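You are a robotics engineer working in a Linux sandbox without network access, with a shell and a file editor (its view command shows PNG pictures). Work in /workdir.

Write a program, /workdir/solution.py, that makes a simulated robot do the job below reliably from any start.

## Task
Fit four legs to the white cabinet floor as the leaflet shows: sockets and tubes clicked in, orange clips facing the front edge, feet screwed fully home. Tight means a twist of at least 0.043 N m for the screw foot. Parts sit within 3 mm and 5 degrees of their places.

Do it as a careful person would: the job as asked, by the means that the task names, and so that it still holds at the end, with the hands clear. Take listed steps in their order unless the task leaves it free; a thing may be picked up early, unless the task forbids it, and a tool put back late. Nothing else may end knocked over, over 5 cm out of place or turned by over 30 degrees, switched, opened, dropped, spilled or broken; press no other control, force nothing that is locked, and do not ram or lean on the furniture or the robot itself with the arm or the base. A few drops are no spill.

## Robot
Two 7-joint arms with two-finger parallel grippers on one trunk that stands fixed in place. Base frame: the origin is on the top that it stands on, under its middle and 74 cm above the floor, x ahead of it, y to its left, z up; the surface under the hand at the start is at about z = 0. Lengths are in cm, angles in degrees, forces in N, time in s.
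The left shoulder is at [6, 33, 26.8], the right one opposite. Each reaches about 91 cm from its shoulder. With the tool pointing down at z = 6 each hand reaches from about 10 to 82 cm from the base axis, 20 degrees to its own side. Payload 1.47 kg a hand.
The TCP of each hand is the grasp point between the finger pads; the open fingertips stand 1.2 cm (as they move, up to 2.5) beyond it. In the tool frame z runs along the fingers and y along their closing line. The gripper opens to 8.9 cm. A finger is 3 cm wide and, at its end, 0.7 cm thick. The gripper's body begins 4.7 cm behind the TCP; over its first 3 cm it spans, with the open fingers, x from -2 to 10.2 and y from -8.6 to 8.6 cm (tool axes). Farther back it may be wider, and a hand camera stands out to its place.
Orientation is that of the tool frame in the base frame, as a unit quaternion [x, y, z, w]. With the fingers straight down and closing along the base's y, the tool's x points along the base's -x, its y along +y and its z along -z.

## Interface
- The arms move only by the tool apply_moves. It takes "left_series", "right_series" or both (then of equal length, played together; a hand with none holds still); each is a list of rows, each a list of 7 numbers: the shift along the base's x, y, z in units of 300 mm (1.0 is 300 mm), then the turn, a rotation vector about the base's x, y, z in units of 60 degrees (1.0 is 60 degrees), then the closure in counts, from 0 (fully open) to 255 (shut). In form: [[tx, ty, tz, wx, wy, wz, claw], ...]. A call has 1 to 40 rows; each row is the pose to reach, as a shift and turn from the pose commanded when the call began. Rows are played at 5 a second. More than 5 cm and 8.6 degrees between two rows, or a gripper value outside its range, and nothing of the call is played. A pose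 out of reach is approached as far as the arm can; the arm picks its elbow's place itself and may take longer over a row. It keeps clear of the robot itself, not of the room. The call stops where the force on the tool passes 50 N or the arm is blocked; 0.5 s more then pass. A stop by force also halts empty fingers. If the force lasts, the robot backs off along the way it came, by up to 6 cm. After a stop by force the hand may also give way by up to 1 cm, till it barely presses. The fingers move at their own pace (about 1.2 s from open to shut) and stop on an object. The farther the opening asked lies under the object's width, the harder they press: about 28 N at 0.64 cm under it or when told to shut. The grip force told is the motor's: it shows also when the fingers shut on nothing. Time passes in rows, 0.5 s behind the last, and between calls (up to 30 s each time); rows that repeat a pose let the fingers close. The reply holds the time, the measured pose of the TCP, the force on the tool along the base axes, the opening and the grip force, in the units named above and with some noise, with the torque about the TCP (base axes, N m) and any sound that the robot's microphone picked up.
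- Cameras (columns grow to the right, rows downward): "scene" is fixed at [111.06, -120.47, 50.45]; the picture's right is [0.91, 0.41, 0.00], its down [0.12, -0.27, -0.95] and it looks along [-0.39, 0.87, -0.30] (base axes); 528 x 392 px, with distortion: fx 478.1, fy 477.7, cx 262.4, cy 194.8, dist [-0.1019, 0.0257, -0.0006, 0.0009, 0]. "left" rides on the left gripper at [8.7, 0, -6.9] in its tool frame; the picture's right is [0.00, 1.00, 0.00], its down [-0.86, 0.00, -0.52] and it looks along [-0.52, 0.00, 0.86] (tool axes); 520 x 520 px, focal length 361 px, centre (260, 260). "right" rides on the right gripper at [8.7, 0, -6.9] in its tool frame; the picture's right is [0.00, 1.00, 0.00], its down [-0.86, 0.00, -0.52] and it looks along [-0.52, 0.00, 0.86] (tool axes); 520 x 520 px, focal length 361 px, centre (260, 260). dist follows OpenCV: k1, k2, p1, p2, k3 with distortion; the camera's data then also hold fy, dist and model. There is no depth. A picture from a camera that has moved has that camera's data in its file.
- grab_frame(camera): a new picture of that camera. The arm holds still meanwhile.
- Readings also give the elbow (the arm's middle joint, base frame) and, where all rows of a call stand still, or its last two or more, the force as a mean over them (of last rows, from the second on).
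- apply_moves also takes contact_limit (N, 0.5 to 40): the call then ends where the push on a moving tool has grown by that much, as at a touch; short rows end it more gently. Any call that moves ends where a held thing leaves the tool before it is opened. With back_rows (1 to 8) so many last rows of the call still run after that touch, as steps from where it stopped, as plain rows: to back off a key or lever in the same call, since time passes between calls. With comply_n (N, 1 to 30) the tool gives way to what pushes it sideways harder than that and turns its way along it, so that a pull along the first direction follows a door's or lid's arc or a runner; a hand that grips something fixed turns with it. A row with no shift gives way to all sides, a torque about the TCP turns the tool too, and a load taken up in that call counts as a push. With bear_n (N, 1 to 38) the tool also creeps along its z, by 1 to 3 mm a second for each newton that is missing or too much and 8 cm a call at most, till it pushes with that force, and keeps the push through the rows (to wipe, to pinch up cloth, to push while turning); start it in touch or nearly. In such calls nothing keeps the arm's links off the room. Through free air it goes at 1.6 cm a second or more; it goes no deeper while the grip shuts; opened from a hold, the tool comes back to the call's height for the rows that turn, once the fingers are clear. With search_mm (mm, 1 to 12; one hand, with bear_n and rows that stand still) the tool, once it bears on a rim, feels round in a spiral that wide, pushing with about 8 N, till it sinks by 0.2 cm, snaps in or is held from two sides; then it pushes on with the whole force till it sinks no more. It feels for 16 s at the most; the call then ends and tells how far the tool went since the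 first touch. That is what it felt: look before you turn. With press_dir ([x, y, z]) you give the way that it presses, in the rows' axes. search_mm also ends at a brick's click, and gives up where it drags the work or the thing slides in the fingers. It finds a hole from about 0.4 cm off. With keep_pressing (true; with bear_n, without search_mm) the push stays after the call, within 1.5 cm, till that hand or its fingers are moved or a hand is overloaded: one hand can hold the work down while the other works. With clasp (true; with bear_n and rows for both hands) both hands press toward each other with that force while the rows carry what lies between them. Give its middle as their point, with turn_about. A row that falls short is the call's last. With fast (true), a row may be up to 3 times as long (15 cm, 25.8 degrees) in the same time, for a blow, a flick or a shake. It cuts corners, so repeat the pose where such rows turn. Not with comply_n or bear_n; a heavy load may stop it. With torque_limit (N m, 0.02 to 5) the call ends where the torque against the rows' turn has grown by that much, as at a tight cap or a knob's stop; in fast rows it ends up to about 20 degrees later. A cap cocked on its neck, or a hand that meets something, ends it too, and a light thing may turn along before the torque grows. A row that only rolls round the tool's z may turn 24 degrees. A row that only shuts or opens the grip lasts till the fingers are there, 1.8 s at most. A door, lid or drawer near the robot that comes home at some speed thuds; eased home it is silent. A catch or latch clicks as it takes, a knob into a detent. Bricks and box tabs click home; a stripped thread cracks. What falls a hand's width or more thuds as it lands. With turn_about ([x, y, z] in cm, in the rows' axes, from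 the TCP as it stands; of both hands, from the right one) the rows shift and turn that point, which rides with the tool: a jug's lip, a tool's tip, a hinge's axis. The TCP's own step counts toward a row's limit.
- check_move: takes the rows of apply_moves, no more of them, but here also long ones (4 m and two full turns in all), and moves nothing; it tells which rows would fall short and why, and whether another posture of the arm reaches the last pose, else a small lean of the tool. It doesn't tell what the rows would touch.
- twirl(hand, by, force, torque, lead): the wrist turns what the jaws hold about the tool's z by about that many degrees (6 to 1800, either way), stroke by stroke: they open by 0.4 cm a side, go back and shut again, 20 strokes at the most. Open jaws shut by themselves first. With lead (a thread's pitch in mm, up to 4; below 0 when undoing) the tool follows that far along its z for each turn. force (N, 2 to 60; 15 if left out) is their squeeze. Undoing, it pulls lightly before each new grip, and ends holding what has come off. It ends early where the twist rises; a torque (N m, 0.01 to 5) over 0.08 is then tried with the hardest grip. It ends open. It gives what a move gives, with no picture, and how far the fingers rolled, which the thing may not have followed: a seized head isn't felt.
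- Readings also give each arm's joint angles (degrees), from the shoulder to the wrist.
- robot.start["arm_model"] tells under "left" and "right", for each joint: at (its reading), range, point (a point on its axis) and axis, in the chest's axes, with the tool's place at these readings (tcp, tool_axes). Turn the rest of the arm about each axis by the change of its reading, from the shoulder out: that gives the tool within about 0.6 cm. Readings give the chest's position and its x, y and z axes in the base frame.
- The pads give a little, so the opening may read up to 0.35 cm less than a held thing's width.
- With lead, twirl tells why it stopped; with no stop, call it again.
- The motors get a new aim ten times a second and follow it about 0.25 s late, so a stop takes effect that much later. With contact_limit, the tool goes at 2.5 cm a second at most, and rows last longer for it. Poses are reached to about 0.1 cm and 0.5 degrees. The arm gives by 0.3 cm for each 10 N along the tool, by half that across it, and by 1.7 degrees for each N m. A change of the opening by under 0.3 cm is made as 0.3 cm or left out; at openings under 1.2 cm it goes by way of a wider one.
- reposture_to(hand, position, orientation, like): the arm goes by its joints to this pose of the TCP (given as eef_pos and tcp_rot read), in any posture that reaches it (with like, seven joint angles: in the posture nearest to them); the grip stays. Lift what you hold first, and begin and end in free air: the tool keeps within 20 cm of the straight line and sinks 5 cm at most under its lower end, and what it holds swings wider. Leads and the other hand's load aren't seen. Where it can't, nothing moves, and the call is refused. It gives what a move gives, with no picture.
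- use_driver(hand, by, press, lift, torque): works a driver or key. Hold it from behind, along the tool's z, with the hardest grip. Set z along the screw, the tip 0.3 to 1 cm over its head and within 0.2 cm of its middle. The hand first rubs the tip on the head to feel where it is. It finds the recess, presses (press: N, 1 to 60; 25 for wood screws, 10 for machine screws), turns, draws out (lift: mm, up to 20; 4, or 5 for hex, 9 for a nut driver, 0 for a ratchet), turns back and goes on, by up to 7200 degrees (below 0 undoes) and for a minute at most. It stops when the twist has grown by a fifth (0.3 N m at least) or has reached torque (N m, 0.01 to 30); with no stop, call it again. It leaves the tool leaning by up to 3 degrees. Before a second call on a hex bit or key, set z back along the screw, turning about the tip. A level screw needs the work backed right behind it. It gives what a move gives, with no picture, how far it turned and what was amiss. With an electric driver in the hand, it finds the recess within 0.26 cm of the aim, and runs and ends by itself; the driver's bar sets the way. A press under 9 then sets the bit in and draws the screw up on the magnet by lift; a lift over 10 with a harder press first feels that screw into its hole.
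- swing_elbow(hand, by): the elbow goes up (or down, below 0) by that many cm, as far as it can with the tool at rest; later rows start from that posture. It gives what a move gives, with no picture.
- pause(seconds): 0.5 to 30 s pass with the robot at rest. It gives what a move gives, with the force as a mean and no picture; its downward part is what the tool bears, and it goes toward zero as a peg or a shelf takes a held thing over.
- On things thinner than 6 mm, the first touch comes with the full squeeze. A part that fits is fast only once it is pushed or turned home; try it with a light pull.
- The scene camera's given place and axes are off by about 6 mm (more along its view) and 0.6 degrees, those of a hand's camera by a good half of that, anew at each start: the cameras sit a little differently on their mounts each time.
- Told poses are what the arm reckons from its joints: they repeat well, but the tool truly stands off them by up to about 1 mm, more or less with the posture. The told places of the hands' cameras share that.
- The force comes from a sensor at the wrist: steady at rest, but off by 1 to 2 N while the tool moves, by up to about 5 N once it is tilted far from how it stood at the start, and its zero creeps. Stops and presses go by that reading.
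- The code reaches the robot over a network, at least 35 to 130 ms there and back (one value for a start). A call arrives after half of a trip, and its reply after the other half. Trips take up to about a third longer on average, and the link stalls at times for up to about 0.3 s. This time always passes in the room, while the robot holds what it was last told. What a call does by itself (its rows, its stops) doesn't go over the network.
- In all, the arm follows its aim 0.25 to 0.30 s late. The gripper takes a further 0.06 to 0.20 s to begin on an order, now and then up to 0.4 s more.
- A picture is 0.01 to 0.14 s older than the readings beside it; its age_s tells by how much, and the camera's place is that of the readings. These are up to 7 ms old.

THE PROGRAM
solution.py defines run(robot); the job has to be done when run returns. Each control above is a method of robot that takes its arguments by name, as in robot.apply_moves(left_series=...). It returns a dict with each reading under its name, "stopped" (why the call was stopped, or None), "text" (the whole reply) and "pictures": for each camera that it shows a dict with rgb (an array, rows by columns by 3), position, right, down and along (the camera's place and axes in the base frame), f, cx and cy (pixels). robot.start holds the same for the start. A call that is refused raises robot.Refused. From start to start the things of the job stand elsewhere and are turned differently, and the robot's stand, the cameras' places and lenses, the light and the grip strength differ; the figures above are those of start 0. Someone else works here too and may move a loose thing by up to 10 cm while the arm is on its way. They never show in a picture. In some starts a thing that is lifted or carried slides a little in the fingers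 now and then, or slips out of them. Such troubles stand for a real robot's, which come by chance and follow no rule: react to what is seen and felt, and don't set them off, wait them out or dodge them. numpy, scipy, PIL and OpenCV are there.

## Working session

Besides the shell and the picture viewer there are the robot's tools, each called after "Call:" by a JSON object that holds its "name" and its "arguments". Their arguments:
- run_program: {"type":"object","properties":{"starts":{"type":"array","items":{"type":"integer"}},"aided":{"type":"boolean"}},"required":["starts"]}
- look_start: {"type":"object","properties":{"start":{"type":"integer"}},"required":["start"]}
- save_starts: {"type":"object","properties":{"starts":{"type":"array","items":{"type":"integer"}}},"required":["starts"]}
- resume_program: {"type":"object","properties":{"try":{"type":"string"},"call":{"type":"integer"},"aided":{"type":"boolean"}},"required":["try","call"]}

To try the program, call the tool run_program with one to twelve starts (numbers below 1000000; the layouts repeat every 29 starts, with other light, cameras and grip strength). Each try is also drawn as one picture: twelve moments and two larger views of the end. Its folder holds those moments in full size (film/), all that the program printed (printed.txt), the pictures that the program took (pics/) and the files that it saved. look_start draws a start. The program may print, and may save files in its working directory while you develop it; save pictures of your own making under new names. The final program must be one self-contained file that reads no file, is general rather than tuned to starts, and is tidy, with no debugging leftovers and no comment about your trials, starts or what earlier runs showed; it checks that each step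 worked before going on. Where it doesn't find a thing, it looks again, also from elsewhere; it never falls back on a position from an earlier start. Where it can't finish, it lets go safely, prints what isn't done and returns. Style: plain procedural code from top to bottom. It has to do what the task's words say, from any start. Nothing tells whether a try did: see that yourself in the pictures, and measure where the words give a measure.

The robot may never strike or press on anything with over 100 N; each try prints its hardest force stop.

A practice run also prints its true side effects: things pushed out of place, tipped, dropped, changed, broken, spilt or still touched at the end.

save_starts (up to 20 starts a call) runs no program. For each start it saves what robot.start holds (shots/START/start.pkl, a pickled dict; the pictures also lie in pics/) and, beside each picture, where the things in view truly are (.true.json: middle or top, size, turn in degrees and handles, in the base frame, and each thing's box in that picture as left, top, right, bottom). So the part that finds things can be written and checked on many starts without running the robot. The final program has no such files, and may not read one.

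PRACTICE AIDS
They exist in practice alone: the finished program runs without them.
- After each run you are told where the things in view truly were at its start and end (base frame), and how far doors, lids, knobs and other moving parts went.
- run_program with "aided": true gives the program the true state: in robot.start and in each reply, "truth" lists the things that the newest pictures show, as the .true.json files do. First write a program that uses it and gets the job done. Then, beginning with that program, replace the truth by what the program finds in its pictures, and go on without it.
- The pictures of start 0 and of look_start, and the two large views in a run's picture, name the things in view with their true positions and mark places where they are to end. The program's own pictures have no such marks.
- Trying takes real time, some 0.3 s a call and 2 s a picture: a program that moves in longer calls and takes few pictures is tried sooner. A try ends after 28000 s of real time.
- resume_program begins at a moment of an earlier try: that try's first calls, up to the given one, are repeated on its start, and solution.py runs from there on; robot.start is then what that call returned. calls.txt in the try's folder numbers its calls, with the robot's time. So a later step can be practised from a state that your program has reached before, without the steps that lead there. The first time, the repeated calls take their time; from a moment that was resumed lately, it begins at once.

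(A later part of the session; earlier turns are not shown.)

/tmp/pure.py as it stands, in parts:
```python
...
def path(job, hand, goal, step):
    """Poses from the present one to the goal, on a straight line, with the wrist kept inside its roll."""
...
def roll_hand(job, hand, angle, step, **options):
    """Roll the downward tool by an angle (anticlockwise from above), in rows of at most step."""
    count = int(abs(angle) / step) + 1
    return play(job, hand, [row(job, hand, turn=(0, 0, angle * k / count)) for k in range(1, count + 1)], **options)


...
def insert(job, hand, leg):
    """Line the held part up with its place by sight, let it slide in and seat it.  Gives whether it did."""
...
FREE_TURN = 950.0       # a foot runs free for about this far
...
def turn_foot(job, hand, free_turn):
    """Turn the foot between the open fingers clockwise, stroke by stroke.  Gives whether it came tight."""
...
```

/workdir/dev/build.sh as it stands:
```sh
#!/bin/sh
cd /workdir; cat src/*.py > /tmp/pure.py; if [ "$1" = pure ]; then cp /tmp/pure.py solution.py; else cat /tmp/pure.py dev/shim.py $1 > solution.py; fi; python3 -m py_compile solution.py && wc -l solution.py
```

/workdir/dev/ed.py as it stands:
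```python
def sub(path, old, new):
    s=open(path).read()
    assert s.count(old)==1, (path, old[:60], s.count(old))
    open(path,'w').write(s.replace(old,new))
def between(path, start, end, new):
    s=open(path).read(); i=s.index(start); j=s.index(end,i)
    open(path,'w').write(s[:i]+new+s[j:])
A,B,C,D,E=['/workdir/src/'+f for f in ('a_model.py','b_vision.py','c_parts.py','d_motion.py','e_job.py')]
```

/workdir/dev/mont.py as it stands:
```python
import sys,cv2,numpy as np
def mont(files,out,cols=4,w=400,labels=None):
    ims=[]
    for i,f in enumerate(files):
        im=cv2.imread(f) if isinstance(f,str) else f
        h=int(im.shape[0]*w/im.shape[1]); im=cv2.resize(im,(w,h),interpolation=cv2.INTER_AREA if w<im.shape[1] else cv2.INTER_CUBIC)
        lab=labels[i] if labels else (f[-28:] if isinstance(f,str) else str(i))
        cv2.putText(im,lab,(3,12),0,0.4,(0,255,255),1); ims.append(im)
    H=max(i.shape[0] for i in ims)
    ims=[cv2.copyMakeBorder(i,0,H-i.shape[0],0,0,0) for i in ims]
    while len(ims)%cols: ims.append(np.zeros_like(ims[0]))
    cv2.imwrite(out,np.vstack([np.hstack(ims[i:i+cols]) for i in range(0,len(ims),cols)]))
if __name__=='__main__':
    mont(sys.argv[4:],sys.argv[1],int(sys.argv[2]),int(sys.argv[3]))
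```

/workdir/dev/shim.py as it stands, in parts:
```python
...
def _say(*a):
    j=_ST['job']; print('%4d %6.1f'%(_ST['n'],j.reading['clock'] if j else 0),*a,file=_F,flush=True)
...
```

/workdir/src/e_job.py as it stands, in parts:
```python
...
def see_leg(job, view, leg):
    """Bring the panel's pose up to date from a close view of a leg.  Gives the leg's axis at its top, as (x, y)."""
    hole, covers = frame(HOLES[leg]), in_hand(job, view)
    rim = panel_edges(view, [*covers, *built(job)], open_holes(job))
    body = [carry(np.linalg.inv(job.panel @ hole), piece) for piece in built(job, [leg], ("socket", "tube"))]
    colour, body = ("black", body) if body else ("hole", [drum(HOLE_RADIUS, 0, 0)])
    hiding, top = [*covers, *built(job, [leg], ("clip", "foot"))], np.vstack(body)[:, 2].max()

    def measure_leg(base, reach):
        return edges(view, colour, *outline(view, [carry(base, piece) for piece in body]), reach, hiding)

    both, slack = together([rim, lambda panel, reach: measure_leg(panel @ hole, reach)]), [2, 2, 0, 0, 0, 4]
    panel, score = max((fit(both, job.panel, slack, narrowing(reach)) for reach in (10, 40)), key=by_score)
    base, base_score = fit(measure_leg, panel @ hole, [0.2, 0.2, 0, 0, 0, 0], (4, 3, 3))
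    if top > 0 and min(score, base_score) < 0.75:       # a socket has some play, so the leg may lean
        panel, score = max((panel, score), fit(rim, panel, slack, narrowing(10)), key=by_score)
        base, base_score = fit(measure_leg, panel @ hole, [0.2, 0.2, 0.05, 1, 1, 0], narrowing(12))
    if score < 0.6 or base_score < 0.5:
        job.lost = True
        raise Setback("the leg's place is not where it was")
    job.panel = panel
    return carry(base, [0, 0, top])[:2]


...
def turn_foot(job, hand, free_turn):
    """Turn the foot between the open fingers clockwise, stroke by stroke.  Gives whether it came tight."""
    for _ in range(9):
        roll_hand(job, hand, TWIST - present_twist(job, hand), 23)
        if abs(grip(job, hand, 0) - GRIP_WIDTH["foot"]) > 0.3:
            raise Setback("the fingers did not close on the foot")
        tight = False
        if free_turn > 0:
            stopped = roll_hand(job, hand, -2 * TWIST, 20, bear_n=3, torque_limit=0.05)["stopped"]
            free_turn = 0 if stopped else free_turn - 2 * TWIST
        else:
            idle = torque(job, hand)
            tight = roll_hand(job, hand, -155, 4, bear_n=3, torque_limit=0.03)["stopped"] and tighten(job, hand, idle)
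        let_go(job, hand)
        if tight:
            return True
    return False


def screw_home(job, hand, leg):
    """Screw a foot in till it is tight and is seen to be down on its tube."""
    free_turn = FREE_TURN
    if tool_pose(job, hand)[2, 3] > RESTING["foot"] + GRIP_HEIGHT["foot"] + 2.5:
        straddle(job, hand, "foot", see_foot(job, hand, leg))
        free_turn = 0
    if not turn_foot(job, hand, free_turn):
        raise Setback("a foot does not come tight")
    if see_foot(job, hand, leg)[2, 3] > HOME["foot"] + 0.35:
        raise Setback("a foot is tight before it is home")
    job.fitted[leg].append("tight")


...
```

```bash
cd /workdir && cat > /tmp/e3.py <<'EOF'
exec(open('/workdir/dev/ed.py').read())
sub(E,'''    if score < 0.6 or base_score < 0.5:
''','''    if score < 0.6 or base_score < (0.25 if "foot" in job.fitted[leg] else 0.45):     # a foot hides most of its leg
''')
EOF
python3 /tmp/e3.py
cat > /tmp/x.py <<'EOF'
def assemble(job):
    _ST['job']=job; job.working='right'; job.width['right']=7.15
    _say('start',{k:v for k,v in job.reading.items() if k.startswith('right')})
    _say('result',turn_foot(job,'right',FREE_TURN))
    _say('again',turn_foot(job,'right',0))
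def withdraw(job): pass
EOF
dev/build.sh /tmp/x.py; cat runs/0{24,25,30,31,33}_*/dbg.txt | grep "foot height" | awk '{print $5}' | sort -n | uniq -c | awk '{printf "%s:%s ",$2,$1}'
```

```text
1561 solution.py
9.62:2 9.67:1 9.70:1 9.71:4 9.72:5 9.73:7 9.74:9 9.75:12 9.76:10 9.77:11 9.78:8 9.79:6 9.80:2 9.81:3 9.82:2 9.83:3 9.85:1 9.86:1 9.87:1 9.88:1 9.90:1 
```

Call:
{"name": "resume_program", "arguments": {"try": "runs/032_start100", "call": 422, "aided": true}}

```text
start 100: the program ran to its end; ended at 901 s after 160 calls; force stops 0; side effects: none; picture: runs/034_start100/film.png
truly, at the start (base frame, cm): cabinet floor panel middle [54.4, -5.9, 0.9], turned 86.0 degrees; toe kick clip middle [67.9, -39.7, 2.9], turned -175.0 degrees; toe kick clip middle [70.4, 24.4, 2.9], turned -3.0 degrees; leg socket middle [60.5, -45.4, 3.2], turned 95.0 degrees; leg tube middle [53.0, -46.0, 4.7], turned 95.0 degrees; screw foot middle [45.4, -46.6, 2.9], turned 95.0 degrees; leg socket middle [62.4, 21.2, 3.2], turned 87.0 degrees; leg tube middle [54.9, 21.6, 4.7], turned 87.0 degrees; screw foot middle [47.2, 22.1, 2.9], turned 87.0 degrees; leg socket middle [59.8, -36.6, 3.2], turned 95.0 degrees; leg tube middle [52.3, -37.2, 4.7], turned 95.0 degrees; screw foot middle [39.6, -36.6, 2.5], turned 122.0 degrees; leg socket middle [62.9, 30.0, 3.2], turned 87.0 degrees; leg tube middle [55.4, 30.4, 4.7], turned 87.0 degrees; screw foot middle [47.7, 30.9, 2.9], turned 87.0 degrees; leg leaflet middle [24.1, 1.0, 13.3], turned 81.0 degrees
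truly, at the end (base frame, cm): cabinet floor panel middle [53.6, -5.9, 0.9], turned 86.0 degrees; toe kick clip middle [61.8, -20.5, 5.7], turned 81.0 degrees; toe kick clip middle [63.7, 7.5, 5.7], turned 86.0 degrees; leg socket middle [61.1, -20.4, 2.8], turned 114.0 degrees; leg tube middle [61.1, -20.4, 6.6], turned 116.0 degrees; screw foot middle [61.1, -20.4, 9.8], turned 121.0 degrees; leg socket middle [46.1, 8.7, 2.8], turned 68.0 degrees; leg tube middle [46.1, 8.7, 6.6], turned 69.0 degrees; screw foot middle [46.1, 8.7, 9.8], turned 72.0 degrees; leg socket middle [44.2, -19.2, 2.8], turned 123.0 degrees; leg tube middle [44.2, -19.2, 6.6], turned 120.0 degrees; screw foot middle [39.6, -36.6, 2.5], turned 122.0 degrees; leg socket middle [63.0, 7.5, 2.8], turned 65.0 degrees; leg tube middle [63.0, 7.5, 6.6], turned 60.0 degrees; screw foot middle [63.0, 7.5, 9.8], turned 137.0 degrees; left leg board middle [56.1, -41.3, 1.1], turned 95.0 degrees
Leg 1 (front): not done: socket clicked in, tube clicked in, clip fitted, foot set in, foot screwed home, clip seen to face the front.
Leg 2 (front): not done: socket clicked in, tube clicked in, clip fitted, foot set in, foot screwed home, clip seen to face the front.
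Leg 3 (back): not done: socket clicked in, tube clicked in, foot set in, foot screwed home.
Leg 4 (back): not done: socket clicked in, tube clicked in, foot set in, foot screwed home.
```

```bash
cd /workdir && sed "s/'//g; s/  */ /g; s/(right hand): the torque grew.*//" runs/034_start100/dbg.txt | cut -c1-260
```

```text
 0 665.1 start {right_eef_pos: [61.14, -20.36, 13.47], right_tcp_rot: [0.993, 0.114, -0.001, 0.001], right_wrist_force: [0.3, -0.1, 0.1], right_mean force: [0.18, -0.14, 0.15], right_moment: [0.03, 0.06, 0.0], right_opening: 7.29, right_finger_force: 0.2, righ
 3 668.8 . r 13 {bear_n: 3, torque_limit: 0.05} [61.13, -20.41, 13.16] F [0.7, 0.1, 0.3] M [-0.04, 0.09, 0.01] o 5.04 q7 -78.7 stopped in row 4 
 13 681.5 . r 39 {bear_n: 3, torque_limit: 0.03} [61.04, -20.4, 12.98] F [-2.9, 0.3, 3.9] M [-0.02, 0.36, 0.02] o 5.01 q7 23.3 []
 23 708.1 . r 39 {bear_n: 3, torque_limit: 0.03} [61.09, -20.47, 12.87] F [0.3, 0.7, 1.2] M [-0.05, 0.06, 0.0] o 5.04 q7 -56.7 stopped in row 19 
 29 719.1 load [ 0. 0.02 0.02 0. 0.02 -0. ] idle 0.005
 39 730.0 . r 39 {bear_n: 3, torque_limit: 0.03} [61.06, -20.41, 12.73] F [0.2, 0.6, 0.9] M [0.0, 0.06, -0.01] o 5.13 q7 -1.9 stopped in row 33 
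 44 742.3 load [ 0.01 0.01 0.01 0.02 -0. ] idle 0.002
 54 754.6 . r 39 {bear_n: 3, torque_limit: 0.03} [61.05, -20.34, 12.64] F [0.5, 0.2, 0.6] M [0.01, 0.07, 0.0] o 5.13 q7 -116.5 stopped in row 3 
 74 771.5 load [0.02 0.01 0.01 0.01 0.01 0.02 0.01 0.02 0.02 0.02 0.02 0.02 0.01 0.01 0.02 0.02 0.02 0.01 0.01 0. ] idle -0.003
 84 781.9 . r 39 {bear_n: 3, torque_limit: 0.03} [61.11, -20.4, 12.5] F [1.2, 0.7, 1.0] M [-0.01, 0.01, -0.01] o 5.07 q7 5.3 stopped in row 35 
 104 809.2 load [0.01 0.02 0.02 0.01 0.02 0.03 0.01 0.01 0.01 0.01 0.01 0.01 0.02 0. 0.02 0.02 0.01 0.01 0.01 0.01] idle 0.000
 114 821.0 . r 39 {bear_n: 3, torque_limit: 0.03} [61.11, -20.41, 12.33] F [-0.5, 0.5, 2.8] M [-0.06, 0.05, 0.02] o 5.07 q7 27.4 []
 124 841.4 . r 39 {bear_n: 3, torque_limit: 0.03} [61.1, -20.35, 12.09] F [-0.6, 0.0, 3.5] M [0.0, 0.03, 0.02] o 5.13 q7 28.4 []
 134 864.7 . r 39 {bear_n: 3, torque_limit: 0.03} [61.08, -20.36, 11.89] F [0.2, 0.2, 0.6] M [0.06, 0.04, -0.02] o 5.13 q7 -2.8 stopped in row 31 
 147 885.4 load [0.04 0.03 0.06 0.05 0.04 0.06 0.05 0.05 0.06 0.07 0.06 0.07 0.1 ] idle -0.002
 148 886.8 result True
 157 897.2 . r 39 {bear_n: 3, torque_limit: 0.03} [61.1, -20.37, 11.93] F [0.4, 0.3, -0.1] M [0.02, 0.03, -0.07] o 5.04 q7 -114.3 stopped in row 2 
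 159 899.7 load [0.06 0.08] idle 0.008
 160 900.9 again True
```

```bash
cd /workdir && cat > /tmp/e4.py <<'EOF'
exec(open('/workdir/dev/ed.py').read())
sub(E,'''    for _ in range(9):
        roll_hand(''','''    for _ in range(14):
        roll_hand(''')
sub(E,'HOME["foot"] + 0.35','HOME["foot"] + 0.25')
EOF
python3 /tmp/e4.py; dev/build.sh pure; awk 'length>120 {print FILENAME": "FNR": "length}' src/*.py; cp -r src /tmp/src_v6
```

```text
1459 solution.py
```

Call:
{"name": "run_program", "arguments": {"starts": [112,113,114,115,116,117,118,119,120,121,122,123]}}

```text
start 112: the program ran to its end; ended at 839 s after 533 calls; force stops 0; side effects: none; picture: runs/035_start112/film.png
truly, at the start (base frame, cm): cabinet floor panel middle [58.6, -5.5, 0.9], turned 91.0 degrees; toe kick clip middle [68.7, -38.6, 2.9], turned -178.0 degrees; toe kick clip middle [68.8, 23.6, 2.9], turned -4.0 degrees; leg socket middle [61.1, -44.0, 3.2], turned 92.0 degrees; leg tube middle [53.6, -44.3, 4.7], turned 92.0 degrees; screw foot middle [47.5, -50.4, 2.5], turned 2.0 degrees; leg socket middle [60.8, 20.4, 3.2], turned 86.0 degrees; leg tube middle [53.3, 20.9, 4.7], turned 86.0 degrees; screw foot middle [45.6, 21.4, 2.9], turned 86.0 degrees; leg socket middle [60.8, -35.2, 3.2], turned 92.0 degrees; leg tube middle [53.3, -35.5, 4.7], turned 92.0 degrees; screw foot middle [40.0, -32.6, 2.5], turned 59.0 degrees; leg socket middle [61.4, 29.2, 3.2], turned 86.0 degrees; leg tube middle [53.9, 29.7, 4.7], turned 86.0 degrees; screw foot middle [40.8, 30.1, 2.5], turned 76.0 degrees; leg leaflet middle [25.6, -3.0, 13.3], turned 78.0 degrees
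truly, at the end (base frame, cm): cabinet floor panel middle [57.8, -5.5, 0.9], turned 91.0 degrees; toe kick clip middle [67.3, -19.4, 5.7], turned 89.0 degrees; toe kick clip middle [66.9, 8.7, 5.7], turned 91.0 degrees; leg socket middle [66.5, -19.3, 2.8], turned 114.0 degrees; leg tube middle [66.5, -19.3, 6.6], turned 116.0 degrees; screw foot middle [49.5, -19.6, 9.8], turned 43.0 degrees; leg socket middle [49.1, 8.4, 2.8], turned 65.0 degrees; leg tube middle [49.1, 8.4, 6.6], turned 67.0 degrees; screw foot middle [49.1, 8.4, 9.8], turned 67.0 degrees; leg socket middle [49.5, -19.6, 2.8], turned 112.0 degrees; leg tube middle [49.5, -19.6, 6.6], turned 112.0 degrees; screw foot middle [66.5, -19.3, 9.8], turned 69.0 degrees; leg socket middle [66.1, 8.7, 2.8], turned 68.0 degrees; leg tube middle [66.1, 8.6, 6.6], turned 68.0 degrees; screw foot middle [66.1, 8.6, 9.8], turned 58.0 degrees; teal crew t-shirt middle [22.8, -51.3, 4.4], its own corners (two of the hem, then the upper outer ends) [[32.2, -50.5, 0.3], [21.8, -53.2, 0.2], [30.9, -38.4, 1.2], [29.7, -57.2, 0.1]], the middle of its top edge [11.8, -48.1, 0.4], 12% lying open
Leg 1 (front): done.
Leg 2 (front): done.
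Leg 3 (back): done.
Leg 4 (back): done.

start 113: the program ran to its end; ended at 851 s after 546 calls; force stops 0; side effects: none; picture: runs/035_start113/film.png
truly, at the start (base frame, cm): cabinet floor panel middle [54.8, -4.8, 0.9], turned 91.0 degrees; toe kick clip middle [65.9, -40.7, 2.9], turned -178.0 degrees; toe kick clip middle [66.9, 25.7, 2.9], turned 4.0 degrees; leg socket middle [58.3, -46.0, 3.2], turned 92.0 degrees; leg tube middle [50.8, -46.3, 4.7], turned 92.0 degrees; screw foot middle [43.1, -46.5, 2.9], turned 92.0 degrees; leg socket middle [59.4, 21.5, 3.2], turned 93.0 degrees; leg tube middle [51.9, 21.1, 4.7], turned 93.0 degrees; screw foot middle [44.2, 20.6, 2.9], turned 93.0 degrees; leg socket middle [58.0, -37.3, 3.2], turned 92.0 degrees; leg tube middle [50.5, -37.5, 4.7], turned 92.0 degrees; screw foot middle [42.8, -37.7, 2.9], turned 92.0 degrees; leg socket middle [58.8, 30.3, 3.2], turned 93.0 degrees; leg tube middle [51.3, 29.9, 4.7], turned 93.0 degrees; screw foot middle [43.7, 29.4, 2.9], turned 93.0 degrees; leg leaflet middle [20.0, -0.6, 13.3], turned 88.0 degrees
truly, at the end (base frame, cm): cabinet floor panel middle [54.1, -4.6, 0.9], turned 91.0 degrees; toe kick clip middle [63.6, -18.5, 5.7], turned 91.0 degrees; toe kick clip middle [63.2, 9.6, 5.7], turned 91.0 degrees; leg socket middle [62.8, -18.5, 2.8], turned 119.0 degrees; leg tube middle [62.8, -18.5, 6.6], turned 122.0 degrees; screw foot middle [62.8, -18.5, 9.8], turned 133.0 degrees; leg socket middle [45.5, 9.3, 2.8], turned 73.0 degrees; leg tube middle [45.4, 9.3, 6.6], turned 75.0 degrees; screw foot middle [62.5, 9.5, 9.8], turned 87.0 degrees; leg socket middle [45.8, -18.7, 2.8], turned 115.0 degrees; leg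 tube middle [45.8, -18.7, 6.6], turned 116.0 degrees; screw foot middle [45.8, -18.7, 9.8], turned 117.0 degrees; leg socket middle [62.5, 9.5, 2.8], turned 73.0 degrees; leg tube middle [62.5, 9.5, 6.6], turned 74.0 degrees; screw foot middle [45.4, 9.3, 9.8], turned 69.0 degrees; teal crew t-shirt middle [22.8, -51.3, 4.4], its own corners (two of the hem, then the upper outer ends) [[32.2, -50.5, 0.3], [21.8, -53.2, 0.2], [30.9, -38.4, 1.2], [29.7, -57.2, 0.1]], the middle of its top edge [11.8, -48.1, 0.4], 12% lying open
Leg 1 (front): done.
Leg 2 (front): done.
Leg 3 (back): done.
Leg 4 (back): done.

start 114: the program ran to its end; ended at 841 s after 534 calls; force stops 0; side effects: none; picture: runs/035_start114/film.png
truly, at the start (base frame, cm): cabinet floor panel middle [51.0, -7.6, 0.9], turned 89.0 degrees; toe kick clip middle [64.6, -41.4, 2.9], turned -172.0 degrees; toe kick clip middle [69.4, 25.6, 2.9], turned -8.0 degrees; leg socket middle [57.6, -47.5, 3.2], turned 98.0 degrees; leg tube middle [50.2, -48.5, 4.7], turned 98.0 degrees; screw foot middle [42.5, -49.6, 2.9], turned 98.0 degrees; leg socket middle [61.1, 23.1, 3.2], turned 82.0 degrees; leg tube middle [53.7, 24.1, 4.7], turned 82.0 degrees; screw foot middle [40.6, 24.1, 2.5], turned -75.0 degrees; leg socket middle [56.4, -38.8, 3.2], turned 98.0 degrees; leg tube middle [49.0, -39.8, 4.7], turned 98.0 degrees; screw foot middle [41.3, -40.9, 2.9], turned 98.0 degrees; leg socket middle [62.4, 31.8, 3.2], turned 82.0 degrees; leg tube middle [54.9, 32.9, 4.7], turned 82.0 degrees; screw foot middle [47.3, 33.9, 2.9], turned 82.0 degrees; left leg board middle [53.0, -43.7, 1.1], turned 98.0 degrees
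truly, at the end (base frame, cm): cabinet floor panel middle [50.3, -7.5, 0.9], turned 89.0 degrees; toe kick clip middle [59.3, -21.7, 5.7], turned 87.0 degrees; toe kick clip middle [59.8, 6.4, 5.7], turned 90.0 degrees; leg socket middle [58.5, -21.7, 2.8], turned 122.0 degrees; leg tube middle [41.5, -21.3, 6.6], turned 132.0 degrees; screw foot middle [58.5, -21.7, 9.8], turned 132.0 degrees; leg socket middle [42.1, 6.7, 2.8], turned 55.0 degrees; leg tube middle [42.1, 6.7, 6.6], turned 56.0 degrees; screw foot middle [42.1, 6.8, 9.8], turned -95.0 degrees; leg socket middle [41.5, -21.3, 2.8], turned 119.0 degrees; leg tube middle [58.5, -21.7, 6.6], turned 116.0 degrees; screw foot middle [41.5, -21.3, 9.8], turned 124.0 degrees; leg socket middle [59.1, 6.3, 2.8], turned 56.0 degrees; leg tube middle [59.1, 6.4, 6.6], turned 55.0 degrees; screw foot middle [59.1, 6.4, 9.8], turned 57.0 degrees; left leg board middle [53.0, -43.7, 1.1], turned 98.0 degrees
Leg 1 (front): done.
Leg 2 (front): done.
Leg 3 (back): done.
Leg 4 (back): done.

start 115: the program ran to its end; ended at 917 s after 567 calls; force stops 0; side effects: none; picture: runs/035_start115/film.png
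truly, at the start (base frame, cm): cabinet floor panel middle [52.4, -9.4, 0.9], turned 82.0 degrees; toe kick clip middle [69.0, -43.1, 2.9], turned -178.0 degrees; toe kick clip middle [70.1, 29.7, 2.9], turned 7.0 degrees; leg socket middle [61.4, -48.4, 3.2], turned 92.0 degrees; leg tube middle [53.9, -48.6, 4.7], turned 92.0 degrees; screw foot middle [40.4, -50.2, 2.5], turned 27.0 degrees; leg socket middle [62.9, 25.1, 3.2], turned 97.0 degrees; leg tube middle [55.4, 24.1, 4.7], turned 97.0 degrees; screw foot middle [47.8, 23.1, 2.9], turned 97.0 degrees; leg socket middle [61.1, -39.6, 3.2], turned 92.0 degrees; leg tube middle [53.6, -39.8, 4.7], turned 92.0 degrees; screw foot middle [46.0, -40.0, 2.9], turned 92.0 degrees; leg socket middle [61.7, 33.8, 3.2], turned 97.0 degrees; leg tube middle [54.3, 32.9, 4.7], turned 97.0 degrees; screw foot middle [46.7, 31.9, 2.9], turned 97.0 degrees; left leg board middle [57.3, -44.1, 1.1], turned 92.0 degrees
truly, at the end (base frame, cm): cabinet floor panel middle [51.7, -9.2, 0.9], turned 82.0 degrees; toe kick clip middle [58.8, -24.3, 5.7], turned 82.0 degrees; toe kick clip middle [62.7, 3.5, 5.7], turned 83.0 degrees; leg socket middle [58.2, -24.2, 2.8], turned 113.0 degrees; leg tube middle [41.4, -21.9, 6.6], turned 124.0 degrees; screw foot middle [41.4, -21.9, 9.8], turned 70.0 degrees; leg socket middle [62.0, 3.5, 2.8], turned 78.0 degrees; leg tube middle [45.1, 5.8, 6.6], turned 70.0 degrees; screw foot middle [45.1, 5.8, 9.8], turned 67.0 degrees; leg socket middle [41.4, -21.9, 2.8], turned 114.0 degrees; leg tube middle [58.2, -24.2, 6.6], turned 106.0 degrees; screw foot middle [58.2, -24.2, 9.8], turned 107.0 degrees; leg socket middle [45.1, 5.8, 2.8], turned 66.0 degrees; leg tube middle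 [62.0, 3.5, 6.6], turned 70.0 degrees; screw foot middle [62.0, 3.5, 9.8], turned 76.0 degrees; teal crew t-shirt middle [22.8, -51.3, 4.4], its own corners (two of the hem, then the upper outer ends) [[32.2, -50.5, 0.3], [21.8, -53.2, 0.2], [30.9, -38.4, 1.2], [29.7, -57.2, 0.1]], the middle of its top edge [11.8, -48.1, 0.4], 12% lying open
Setback: the fingers did not close on the clip.
Leg 1 (front): done.
Leg 2 (front): done.
Leg 3 (back): done.
Leg 4 (back): done.

start 116: the program ran to its end; ended at 837 s after 528 calls; force stops 0; side effects: none; picture: runs/035_start116/film.png
truly, at the start (base frame, cm): cabinet floor panel middle [56.2, -8.2, 0.9], turned 94.0 degrees; toe kick clip middle [71.2, -39.3, 2.9], turned 180.0 degrees; toe kick clip middle [68.3, 23.8, 2.9], turned 4.0 degrees; leg socket middle [63.3, -44.4, 3.2], turned 90.0 degrees; leg tube middle [55.8, -44.3, 4.7], turned 90.0 degrees; screw foot middle [48.1, -44.3, 2.9], turned 90.0 degrees; leg socket middle [60.7, 19.5, 3.2], turned 94.0 degrees; leg tube middle [53.3, 19.0, 4.7], turned 94.0 degrees; screw foot middle [45.6, 18.4, 2.9], turned 94.0 degrees; leg socket middle [63.4, -35.6, 3.2], turned 90.0 degrees; leg tube middle [55.9, -35.5, 4.7], turned 90.0 degrees; screw foot middle [48.2, -35.5, 2.9], turned 90.0 degrees; leg socket middle [60.1, 28.3, 3.2], turned 94.0 degrees; leg tube middle [52.6, 27.8, 4.7], turned 94.0 degrees; screw foot middle [40.0, 26.3, 2.5], turned -121.0 degrees; leg leaflet middle [26.6, -5.5, 13.3], turned 95.0 degrees
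truly, at the end (base frame, cm): cabinet floor panel middle [55.4, -8.1, 0.9], turned 94.0 degrees; toe kick clip middle [65.7, -21.5, 5.7], turned 95.0 degrees; toe kick clip middle [63.8, 6.5, 5.7], turned 94.0 degrees; leg socket middle [47.9, -22.7, 2.8], turned 115.0 degrees; leg tube middle [64.9, -21.5, 6.6], turned 114.0 degrees; screw foot middle [47.9, -22.7, 9.8], turned 118.0 degrees; leg socket middle [63.0, 6.4, 2.8], turned 81.0 degrees; leg tube middle [46.0, 5.3, 6.6], turned 72.0 degrees; screw foot middle [63.0, 6.4, 9.8], turned 89.0 degrees; leg socket middle [64.9, -21.5, 2.8], turned 103.0 degrees; leg tube middle [47.9, -22.7, 6.6], turned 105.0 degrees; screw foot middle [64.9, -21.5, 9.8], turned 107.0 degrees; leg socket middle [46.0, 5.3, 2.8], turned 62.0 degrees; leg tube middle [63.0, 6.4, 6.6], turned 79.0 degrees; screw foot middle [46.0, 5.3, 9.8], turned -147.0 degrees; teal crew t-shirt middle [22.8, -51.3, 4.4], its own corners (two of the hem, then the upper outer ends) [[32.2, -50.5, 0.3], [21.8, -53.2, 0.2], [30.9, -38.4, 1.2], [29.7, -57.2, 0.1]], the middle of its top edge [11.8, -48.1, 0.4], 12% lying open
Leg 1 (front): done.
Leg 2 (front): done.
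Leg 3 (back): done.
Leg 4 (back): done.

start 117: the program ran to its end; ended at 852 s after 540 calls; force stops 0; side effects: none; picture: runs/035_start117/film.png
truly, at the start (base frame, cm): cabinet floor panel middle [49.8, -8.1, 0.9], turned 92.0 degrees; toe kick clip middle [63.6, -39.0, 2.9], turned -168.0 degrees; toe kick clip middle [67.2, 32.9, 2.9], turned 27.0 degrees; leg socket middle [57.1, -45.7, 3.2], turned 102.0 degrees; leg tube middle [49.8, -47.3, 4.7], turned 102.0 degrees; screw foot middle [42.3, -49.0, 2.9], turned 102.0 degrees; leg socket middle [61.9, 26.1, 3.2], turned 117.0 degrees; leg tube middle [55.2, 22.7, 4.7], turned 117.0 degrees; screw foot middle [48.3, 19.2, 2.9], turned 117.0 degrees; leg socket middle [55.2, -37.1, 3.2], turned 102.0 degrees; leg tube middle [47.9, -38.7, 4.7], turned 102.0 degrees; screw foot middle [40.4, -40.4, 2.9], turned 102.0 degrees; leg socket middle [57.9, 33.9, 3.2], turned 117.0 degrees; leg tube middle [51.2, 30.5, 4.7], turned 117.0 degrees; screw foot middle [44.4, 27.0, 2.9], turned 117.0 degrees; left leg board middle [52.3, -42.3, 1.1], turned 102.0 degrees
truly, at the end (base frame, cm): cabinet floor panel middle [49.0, -7.9, 0.9], turned 92.0 degrees; toe kick clip middle [58.8, -21.7, 5.7], turned 91.0 degrees; toe kick clip middle [57.9, 6.4, 5.7], turned 92.0 degrees; leg socket middle [58.0, -21.7, 2.8], turned 127.0 degrees; leg tube middle [58.0, -21.7, 6.6], turned 131.0 degrees; screw foot middle [58.1, -21.7, 9.8], turned 137.0 degrees; leg socket middle [57.1, 6.3, 2.8], turned 97.0 degrees; leg tube middle [40.1, 5.8, 6.6], turned 89.0 degrees; screw foot middle [40.1, 5.8, 9.8], turned 95.0 degrees; leg socket middle [41.0, -22.2, 2.8], turned 123.0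 degrees; leg tube middle [41.0, -22.2, 6.6], turned 126.0 degrees; screw foot middle [41.1, -22.2, 9.8], turned 131.0 degrees; leg socket middle [40.1, 5.8, 2.8], turned 75.0 degrees; leg tube middle [57.1, 6.3, 6.6], turned 92.0 degrees; screw foot middle [57.1, 6.3, 9.8], turned 100.0 degrees; left leg board middle [52.2, -42.3, 1.1], turned 102.0 degrees
Leg 1 (front): done.
Leg 2 (front): done.
Leg 3 (back): done.
Leg 4 (back): done.

start 118: the program ran to its end; ended at 899 s after 565 calls; force stops 0; side effects: none; picture: runs/035_start118/film.png
truly, at the start (base frame, cm): cabinet floor panel middle [54.9, -20.1, 0.9], turned 88.0 degrees; toe kick clip middle [64.8, -56.7, 2.9], turned 166.0 degrees; toe kick clip middle [64.8, 12.7, 2.9], turned 1.0 degrees; leg socket middle [56.0, -59.8, 3.2], turned 76.0 degrees; leg tube middle [48.8, -58.0, 4.7], turned 76.0 degrees; screw foot middle [41.3, -56.1, 2.9], turned 76.0 degrees; leg socket middle [57.1, 8.8, 3.2], turned 91.0 degrees; leg tube middle [49.6, 8.7, 4.7], turned 91.0 degrees; screw foot middle [41.9, 8.5, 2.9], turned 91.0 degrees; leg socket middle [58.2, -51.3, 3.2], turned 76.0 degrees; leg tube middle [50.9, -49.5, 4.7], turned 76.0 degrees; screw foot middle [43.4, -47.6, 2.9], turned 76.0 degrees; leg socket middle [56.9, 17.6, 3.2], turned 91.0 degrees; leg tube middle [49.4, 17.5, 4.7], turned 91.0 degrees; screw foot middle [41.7, 17.3, 2.9], turned 91.0 degrees; leg leaflet middle [23.1, -9.2, 13.3], turned 93.0 degrees
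truly, at the end (base frame, cm): cabinet floor panel middle [52.8, -17.5, 0.9], turned 88.0 degrees; toe kick clip middle [61.5, -31.9, 5.7], turned 86.0 degrees; toe kick clip middle [62.6, -3.9, 5.7], turned 88.0 degrees; leg socket middle [60.7, -31.8, 2.8], turned 102.0 degrees; leg tube middle [60.7, -31.8, 6.6], turned 105.0 degrees; screw foot middle [43.7, -31.1, 9.8], turned 108.0 degrees; leg socket middle [44.9, -3.1, 2.8], turned 68.0 degrees; leg tube middle [44.9, -3.1, 6.6], turned 77.0 degrees; screw foot middle [61.8, -3.9, 9.8], turned 100.0 degrees; leg socket middle [43.7, -31.1, 2.8], turned 95.0 degrees; leg tube middle [43.7, -31.1, 6.6], turned 96.0 degrees; screw foot middle [60.7, -31.8, 9.8], turned 95.0 degrees; leg socket middle [61.8, -3.9, 2.8], turned 69.0 degrees; leg tube middle [61.8, -3.9, 6.6], turned 77.0 degrees; screw foot middle [44.9, -3.2, 9.8], turned 80.0 degrees; left leg board middle [53.2, -54.6, 1.1], turned 76.0 degrees
Setback: the part slipped out of the fingers.
Leg 1 (front): done.
Leg 2 (front): done.
Leg 3 (back): done.
Leg 4 (back): done.

start 119: the program ran to its end; ended at 1056 s after 639 calls; force stops 0; side effects: none; picture: runs/035_start119/film.png
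truly, at the start (base frame, cm): cabinet floor panel middle [50.9, -7.9, 0.9], turned 95.0 degrees; toe kick clip middle [63.0, -39.8, 2.9], turned -170.0 degrees; toe kick clip middle [68.8, 25.1, 2.9], turned -4.0 degrees; leg socket middle [56.2, -46.2, 3.2], turned 100.0 degrees; leg tube middle [48.9, -47.5, 4.7], turned 100.0 degrees; screw foot middle [41.3, -48.9, 2.9], turned 100.0 degrees; leg socket middle [60.8, 21.9, 3.2], turned 86.0 degrees; leg tube middle [53.3, 22.4, 4.7], turned 86.0 degrees; screw foot middle [40.4, 22.6, 2.5], turned 61.0 degrees; leg socket middle [54.7, -37.5, 3.2], turned 100.0 degrees; leg tube middle [47.3, -38.9, 4.7], turned 100.0 degrees; screw foot middle [39.7, -40.2, 2.9], turned 100.0 degrees; leg socket middle [61.3, 30.7, 3.2], turned 86.0 degrees; leg tube middle [53.8, 31.2, 4.7], turned 86.0 degrees; screw foot middle [46.2, 31.6, 2.9], turned 86.0 degrees; leg leaflet middle [21.8, -5.4, 13.3], turned 91.0 degrees
truly, at the end (base frame, cm): cabinet floor panel middle [50.2, -7.8, 0.9], turned 95.0 degrees; toe kick clip middle [60.5, -21.1, 5.7], turned 95.0 degrees; toe kick clip middle [58.2, 6.9, 5.7], turned 96.0 degrees; leg socket middle [59.8, -21.1, 2.8], turned 125.0 degrees; leg tube middle [42.8, -22.4, 6.6], turned 134.0 degrees; screw foot middle [59.8, -21.1, 9.8], turned 142.0 degrees; leg socket middle [40.6, 5.5, 2.8], turned 61.0 degrees; leg tube middle [40.6, 5.5, 6.6], turned 60.0 degrees; screw foot middle [40.6, 5.5, 9.8], turned 42.0 degrees; leg socket middle [42.8, -22.5, 2.8], turned 121.0 degrees; leg tube middle [59.8, -21.1, 6.6], turned 119.0 degrees; screw foot middle [42.8, -22.4, 9.8], turned 134.0 degrees; leg socket middle [57.5, 6.8, 2.8], turned 62.0 degrees; leg tube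 middle [57.6, 6.8, 6.6], turned 61.0 degrees; screw foot middle [57.6, 6.8, 9.8], turned 66.0 degrees; left leg board middle [51.5, -42.6, 1.1], turned 100.0 degrees
Leg 1 (front): done.
Leg 2 (front): done.
Leg 3 (back): done.
Leg 4 (back): done.

start 120: the program ran to its end; ended at 889 s after 535 calls; force stops 0; side effects: none; picture: runs/035_start120/film.png
truly, at the start (base frame, cm): cabinet floor panel middle [53.2, -7.0, 0.9], turned 98.0 degrees; toe kick clip middle [67.3, -44.2, 2.9], turned 174.0 degrees; toe kick clip middle [67.8, 26.9, 2.9], turned 2.0 degrees; leg socket middle [59.1, -48.5, 3.2], turned 84.0 degrees; leg tube middle [51.6, -47.7, 4.7], turned 84.0 degrees; screw foot middle [43.9, -46.9, 2.9], turned 84.0 degrees; leg socket middle [60.2, 22.9, 3.2], turned 92.0 degrees; leg tube middle [52.7, 22.7, 4.7], turned 92.0 degrees; screw foot middle [45.0, 22.4, 2.9], turned 92.0 degrees; leg socket middle [60.0, -39.7, 3.2], turned 84.0 degrees; leg tube middle [52.5, -39.0, 4.7], turned 84.0 degrees; screw foot middle [39.7, -37.8, 2.5], turned -100.0 degrees; leg socket middle [59.8, 31.7, 3.2], turned 92.0 degrees; leg tube middle [52.4, 31.5, 4.7], turned 92.0 degrees; screw foot middle [39.6, 31.8, 2.5], turned 48.0 degrees; leg leaflet middle [23.3, -6.1, 13.3], turned 91.0 degrees
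truly, at the end (base frame, cm): cabinet floor panel middle [52.4, -6.9, 0.9], turned 98.0 degrees; toe kick clip middle [63.4, -19.5, 5.7], turned 98.0 degrees; toe kick clip middle [59.7, 8.3, 5.7], turned 97.0 degrees; leg socket middle [62.8, -19.6, 2.8], turned 115.0 degrees; leg tube middle [45.9, -21.9, 6.6], turned 118.0 degrees; screw foot middle [45.9, -21.9, 9.8], turned 122.0 degrees; leg socket middle [42.1, 5.8, 2.8], turned 66.0 degrees; leg tube middle [42.1, 5.8, 6.6], turned 67.0 degrees; screw foot middle [42.1, 5.8, 9.8], turned 73.0 degrees; leg socket middle [45.9, -21.9, 2.8], turned 107.0 degrees; leg tube middle [62.8, -19.6, 6.6], turned 104.0 degrees; screw foot middle [62.8, -19.6, 9.8], turned -73.0 degrees; leg socket middle [59.0, 8.1, 2.8], turned 67.0 degrees; leg tube middle [59.0, 8.1, 6.6], turned 67.0 degrees; screw foot middle [59.0, 8.1, 9.8], turned 23.0 degrees; teal crew t-shirt middle [22.8, -51.3, 4.4], its own corners (two of the hem, then the upper outer ends) [[32.2, -50.5, 0.3], [21.8, -53.2, 0.2], [30.9, -38.4, 1.2], [29.7, -57.2, 0.1]], the middle of its top edge [11.8, -48.1, 0.4], 12% lying open
Leg 1 (front): done.
Leg 2 (front): done.
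Leg 3 (back): done.
Leg 4 (back): done.

start 121: the program ran to its end; ended at 880 s after 538 calls; force stops 0; side effects: none; picture: runs/035_start121/film.png
truly, at the start (base frame, cm): cabinet floor panel middle [57.1, -9.2, 0.9], turned 94.0 degrees; toe kick clip middle [66.6, -43.2, 2.9], turned 171.0 degrees; toe kick clip middle [69.3, 25.4, 2.9], turned 3.0 degrees; leg socket middle [58.1, -47.0, 3.2], turned 81.0 degrees; leg tube middle [50.7, -45.9, 4.7], turned 81.0 degrees; screw foot middle [43.1, -44.7, 2.9], turned 81.0 degrees; leg socket middle [61.7, 21.2, 3.2], turned 93.0 degrees; leg tube middle [54.3, 20.8, 4.7], turned 93.0 degrees; screw foot middle [46.6, 20.4, 2.9], turned 93.0 degrees; leg socket middle [59.5, -38.3, 3.2], turned 81.0 degrees; leg tube middle [52.0, -37.2, 4.7], turned 81.0 degrees; screw foot middle [38.8, -35.4, 2.5], turned 148.0 degrees; leg socket middle [61.2, 30.0, 3.2], turned 93.0 degrees; leg tube middle [53.8, 29.6, 4.7], turned 93.0 degrees; screw foot middle [46.1, 29.1, 2.9], turned 93.0 degrees; teal crew t-shirt middle [22.8, -51.3, 4.4], its own corners (two of the hem, then the upper outer ends) [[32.2, -50.5, 0.3], [21.8, -53.2, 0.2], [30.9, -38.4, 1.2], [29.7, -57.2, 0.1]], the middle of its top edge [11.8, -48.1, 0.4], 12% lying open
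truly, at the end (base frame, cm): cabinet floor panel middle [56.4, -9.2, 0.9], turned 94.0 degrees; toe kick clip middle [66.5, -22.5, 5.7], turned 94.0 degrees; toe kick clip middle [64.8, 5.4, 5.7], turned 93.0 degrees; leg socket middle [65.8, -22.6, 2.8], turned 106.0 degrees; leg tube middle [65.8, -22.6, 6.6], turned 107.0 degrees; screw foot middle [65.8, -22.6, 9.8], turned 112.0 degrees; leg socket middle [64.0, 5.4, 2.8], turned 78.0 degrees; leg tube middle [64.0, 5.3, 6.6], turned 80.0 degrees; screw foot middle [47.0, 4.3, 9.8], turned 79.0 degrees; leg socket middle [48.8, -23.7, 2.8], turned 99.0 degrees; leg tube middle [48.8, -23.7, 6.6], turned 98.0 degrees; screw foot middle [48.8, -23.7, 9.8], turned 163.0 degrees; leg socket middle [47.0, 4.3, 2.8], turned 62.0 degrees; leg tube middle [47.0, 4.3, 6.6], turned 63.0 degrees; screw foot middle [64.0, 5.3, 9.8], turned 75.0 degrees; teal crew t-shirt middle [22.8, -51.3, 4.4], its own corners (two of the hem, then the upper outer ends) [[32.2, -50.5, 0.3], [21.8, -53.2, 0.2], [30.9, -38.4, 1.2], [29.7, -57.2, 0.1]], the middle of its top edge [11.8, -48.1, 0.4], 12% lying open
Leg 1 (front): done.
Leg 2 (front): done.
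Leg 3 (back): done.
Leg 4 (back): done.

start 122: the program ran to its end; ended at 1004 s after 624 calls; force stops 0; side effects: none; picture: runs/035_start122/film.png
truly, at the start (base frame, cm): cabinet floor panel middle [49.7, -4.9, 0.9], turned 89.0 degrees; toe kick clip middle [61.5, -36.2, 2.9], turned -177.0 degrees; toe kick clip middle [62.6, 26.0, 2.9], turned 0.0 degrees; leg socket middle [54.0, -41.7, 3.2], turned 93.0 degrees; leg tube middle [46.5, -42.1, 4.7], turned 93.0 degrees; screw foot middle [35.4, -47.8, 2.5], turned -6.0 degrees; leg socket middle [54.8, 22.3, 3.2], turned 90.0 degrees; leg tube middle [47.3, 22.3, 4.7], turned 90.0 degrees; screw foot middle [39.6, 22.2, 2.9], turned 90.0 degrees; leg socket middle [53.6, -32.9, 3.2], turned 93.0 degrees; leg tube middle [46.1, -33.3, 4.7], turned 93.0 degrees; screw foot middle [38.4, -33.6, 2.9], turned 93.0 degrees; leg socket middle [54.8, 31.1, 3.2], turned 90.0 degrees; leg tube middle [47.3, 31.1, 4.7], turned 90.0 degrees; screw foot middle [39.6, 31.0, 2.9], turned 90.0 degrees; leg leaflet middle [22.0, 3.1, 13.3], turned 85.0 degrees
truly, at the end (base frame, cm): cabinet floor panel middle [49.1, -4.8, 0.9], turned 89.0 degrees; toe kick clip middle [58.0, -19.0, 5.7], turned 88.0 degrees; toe kick clip middle [58.5, 8.9, 5.7], turned -90.0 degrees; leg socket middle [57.3, -19.0, 2.8], turned 119.0 degrees; leg tube middle [57.3, -19.0, 6.6], turned 120.0 degrees; screw foot middle [57.4, -19.0, 9.8], turned 41.0 degrees; leg socket middle [57.8, 9.0, 2.8], turned 77.0 degrees; leg tube middle [40.8, 9.3, 6.6], turned 70.0 degrees; screw foot middle [40.8, 9.3, 9.8], turned 137.0 degrees; leg socket middle [40.3, -18.7, 2.8], turned 120.0 degrees; leg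 tube middle [40.4, -18.7, 6.6], turned 115.0 degrees; screw foot middle [40.4, -18.7, 9.8], turned 120.0 degrees; leg socket middle [40.8, 9.3, 2.8], turned 58.0 degrees; leg tube middle [57.8, 9.0, 6.6], turned 67.0 degrees; screw foot middle [57.8, 9.0, 9.8], turned 68.0 degrees; left leg board middle [49.7, -37.5, 1.1], turned 92.0 degrees
Setback: the part slipped out of the fingers.
Leg 1 (front): done.
Leg 2 (front): done.
Leg 3 (back): done.
Leg 4 (back): done.

start 123: the program ran to its end; ended at 988 s after 589 calls; force stops 0; side effects: none; picture: runs/035_start123/film.png
truly, at the start (base frame, cm): cabinet floor panel middle [55.7, -9.8, 0.9], turned -2.0 degrees; toe kick clip middle [65.5, -40.6, 2.9], turned -170.0 degrees; toe kick clip middle [67.8, 17.8, 2.9], turned -10.0 degrees; leg socket middle [58.7, -47.0, 3.2], turned 100.0 degrees; leg tube middle [51.3, -48.3, 4.7], turned 100.0 degrees; screw foot middle [43.7, -49.6, 2.9], turned 100.0 degrees; leg socket middle [59.5, 15.6, 3.2], turned 80.0 degrees; leg tube middle [52.1, 16.9, 4.7], turned 80.0 degrees; screw foot middle [44.5, 18.2, 2.9], turned 80.0 degrees; leg socket middle [57.2, -38.3, 3.2], turned 100.0 degrees; leg tube middle [49.8, -39.6, 4.7], turned 100.0 degrees; screw foot middle [42.2, -40.9, 2.9], turned 100.0 degrees; leg socket middle [61.0, 24.3, 3.2], turned 80.0 degrees; leg tube middle [53.7, 25.6, 4.7], turned 80.0 degrees; screw foot middle [46.1, 26.9, 2.9], turned 80.0 degrees; leg leaflet middle [22.7, -0.9, 13.3], turned 86.0 degrees
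truly, at the end (base frame, cm): cabinet floor panel middle [54.5, -10.0, 0.9], turned -3.0 degrees; toe kick clip middle [68.1, -19.8, 5.7], turned -2.0 degrees; toe kick clip middle [40.1, -18.5, 5.7], turned -3.0 degrees; leg socket middle [68.1, -19.1, 2.8], turned 120.0 degrees; leg tube middle [68.9, -2.2, 6.6], turned 140.0 degrees; screw foot middle [68.9, -2.2, 9.8], turned 153.0 degrees; leg socket middle [40.1, -17.7, 2.8], turned 51.0 degrees; leg tube middle [41.0, -0.8, 6.6], turned 124.0 degrees; screw foot middle [41.0, -0.8, 9.8], turned 125.0 degrees; leg socket middle [68.9, -2.2, 2.8], turned 131.0 degrees; leg tube middle [68.1, -19.1, 6.6], turned 120.0 degrees; screw foot middle [68.1, -19.1, 9.8], turned 131.0 degrees; leg socket middle [41.0, -0.8, 2.8], turned 113.0 degrees; leg tube middle [40.1, -17.8, 6.6], turned 31.0 degrees; screw foot middle [40.2, -17.8, 9.8], turned 31.0 degrees; teal crew t-shirt middle [22.8, -51.3, 4.4], its own corners (two of the hem, then the upper outer ends) [[32.2, -50.5, 0.3], [21.8, -53.2, 0.2], [30.9, -38.4, 1.2], [29.7, -57.2, 0.1]], the middle of its top edge [11.8, -48.1, 0.4], 12% lying open
Setback: the part slipped out of the fingers.
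Leg 1 (front): done.
Leg 2 (front): done.
Leg 3 (back): done.
Leg 4 (back): done.
```

```bash
cd /workdir && cat > dev/t22.py <<'EOF'
import sys,glob; sys.path.insert(0,'/workdir/dev')
from mont import mont
run=sys.argv[1]; a,b=int(sys.argv[2]),int(sys.argv[3])
F=[f for f in sorted(glob.glob(f'/workdir/runs/{run}/pics/*.png')) if a<=int(f.split('/')[-1].split('_')[0])<=b]
print([f.split('/')[-1][:-4] for f in F])
mont(F[:20],'/workdir/pics/m1.png',5,280,[f.split('/')[-1] for f in F])
EOF
python3 dev/t22.py 035_start122 255 420
```

```text
['260_right', '275_right', '278_right', '280_right', '287_right', '298_right', '303_left', '306_left', '308_left', '319_left', '322_left', '325_left', '329_left', '331_left', '355_left', '359_left', '362_left', '364_left', '381_left', '384_left', '386_left', '396_left', '406_left', '417_left', '420_left']
```

View /workdir/pics/m1.png

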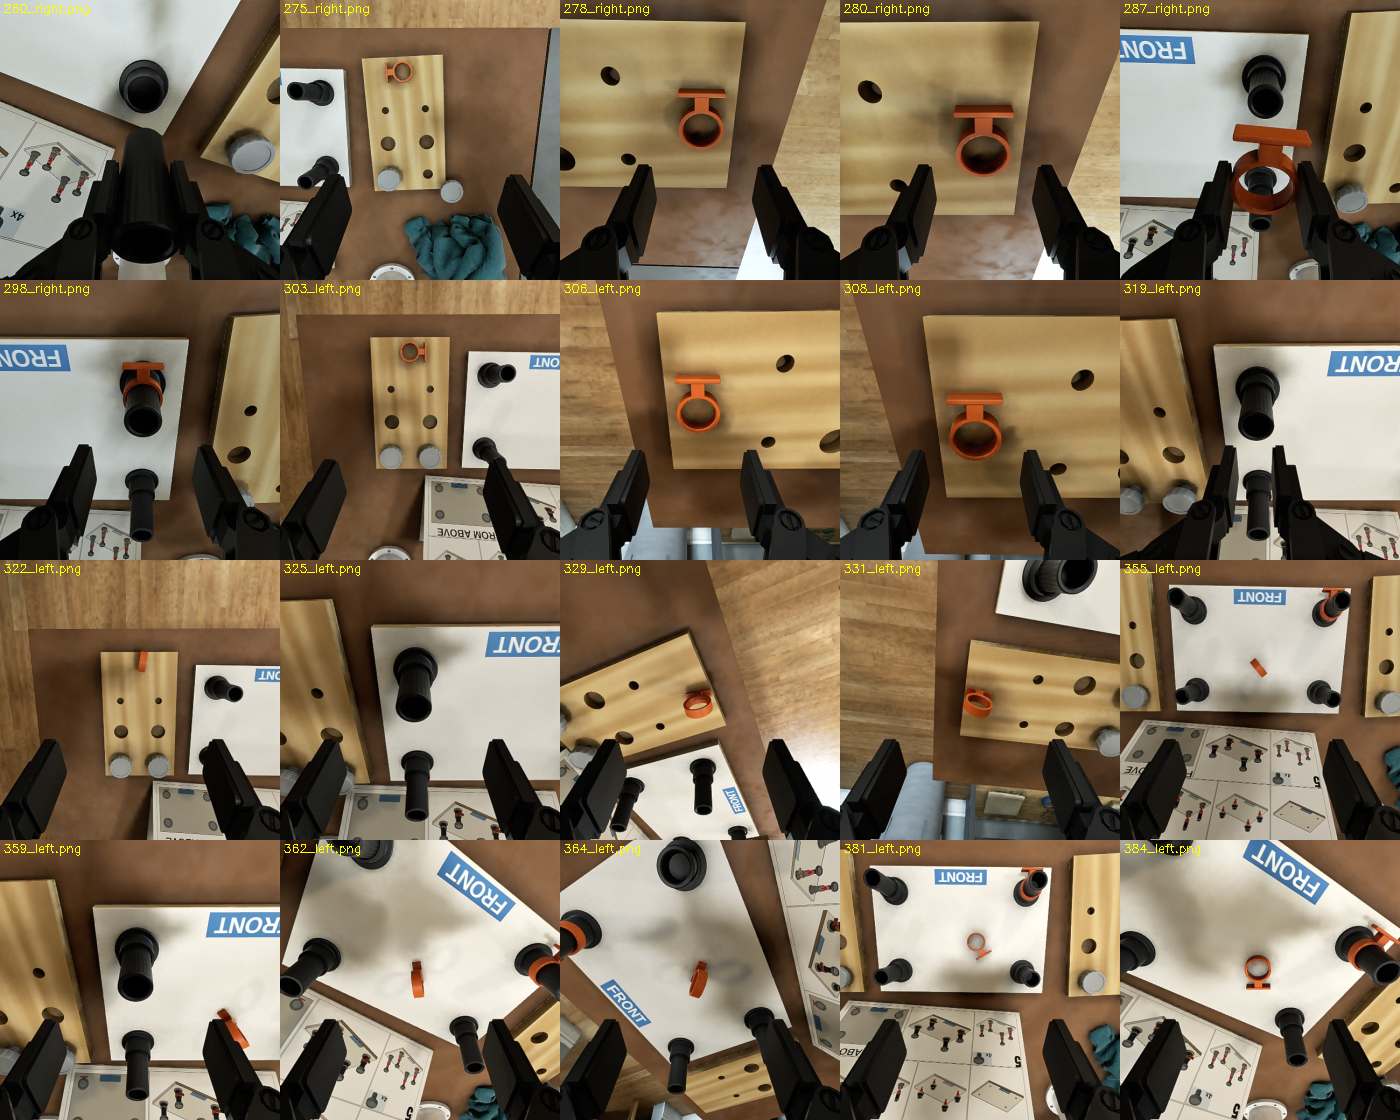

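```bash
cd /workdir && python3 - <<'EOF'
import sys,cv2,glob; sys.path.insert(0,'dev')
from mont import mont
P='runs/035_start122/pics/'
ims=[];lab=[]
for n,(x,y) in (('287_right',(270,315)),('396_left',(260,315)),('280_right',(265,260)),('386_left',(260,260)),('298_right',(265,180)),('406_left',(260,190))):
    im=cv2.imread(P+n+'.png'); ims.append(im[max(0,y-110):y+110,x-110:x+110]); lab.append(n)
mont(ims,'pics/m1.png',4,350,lab)
EOF
```

```text
(no output)
```

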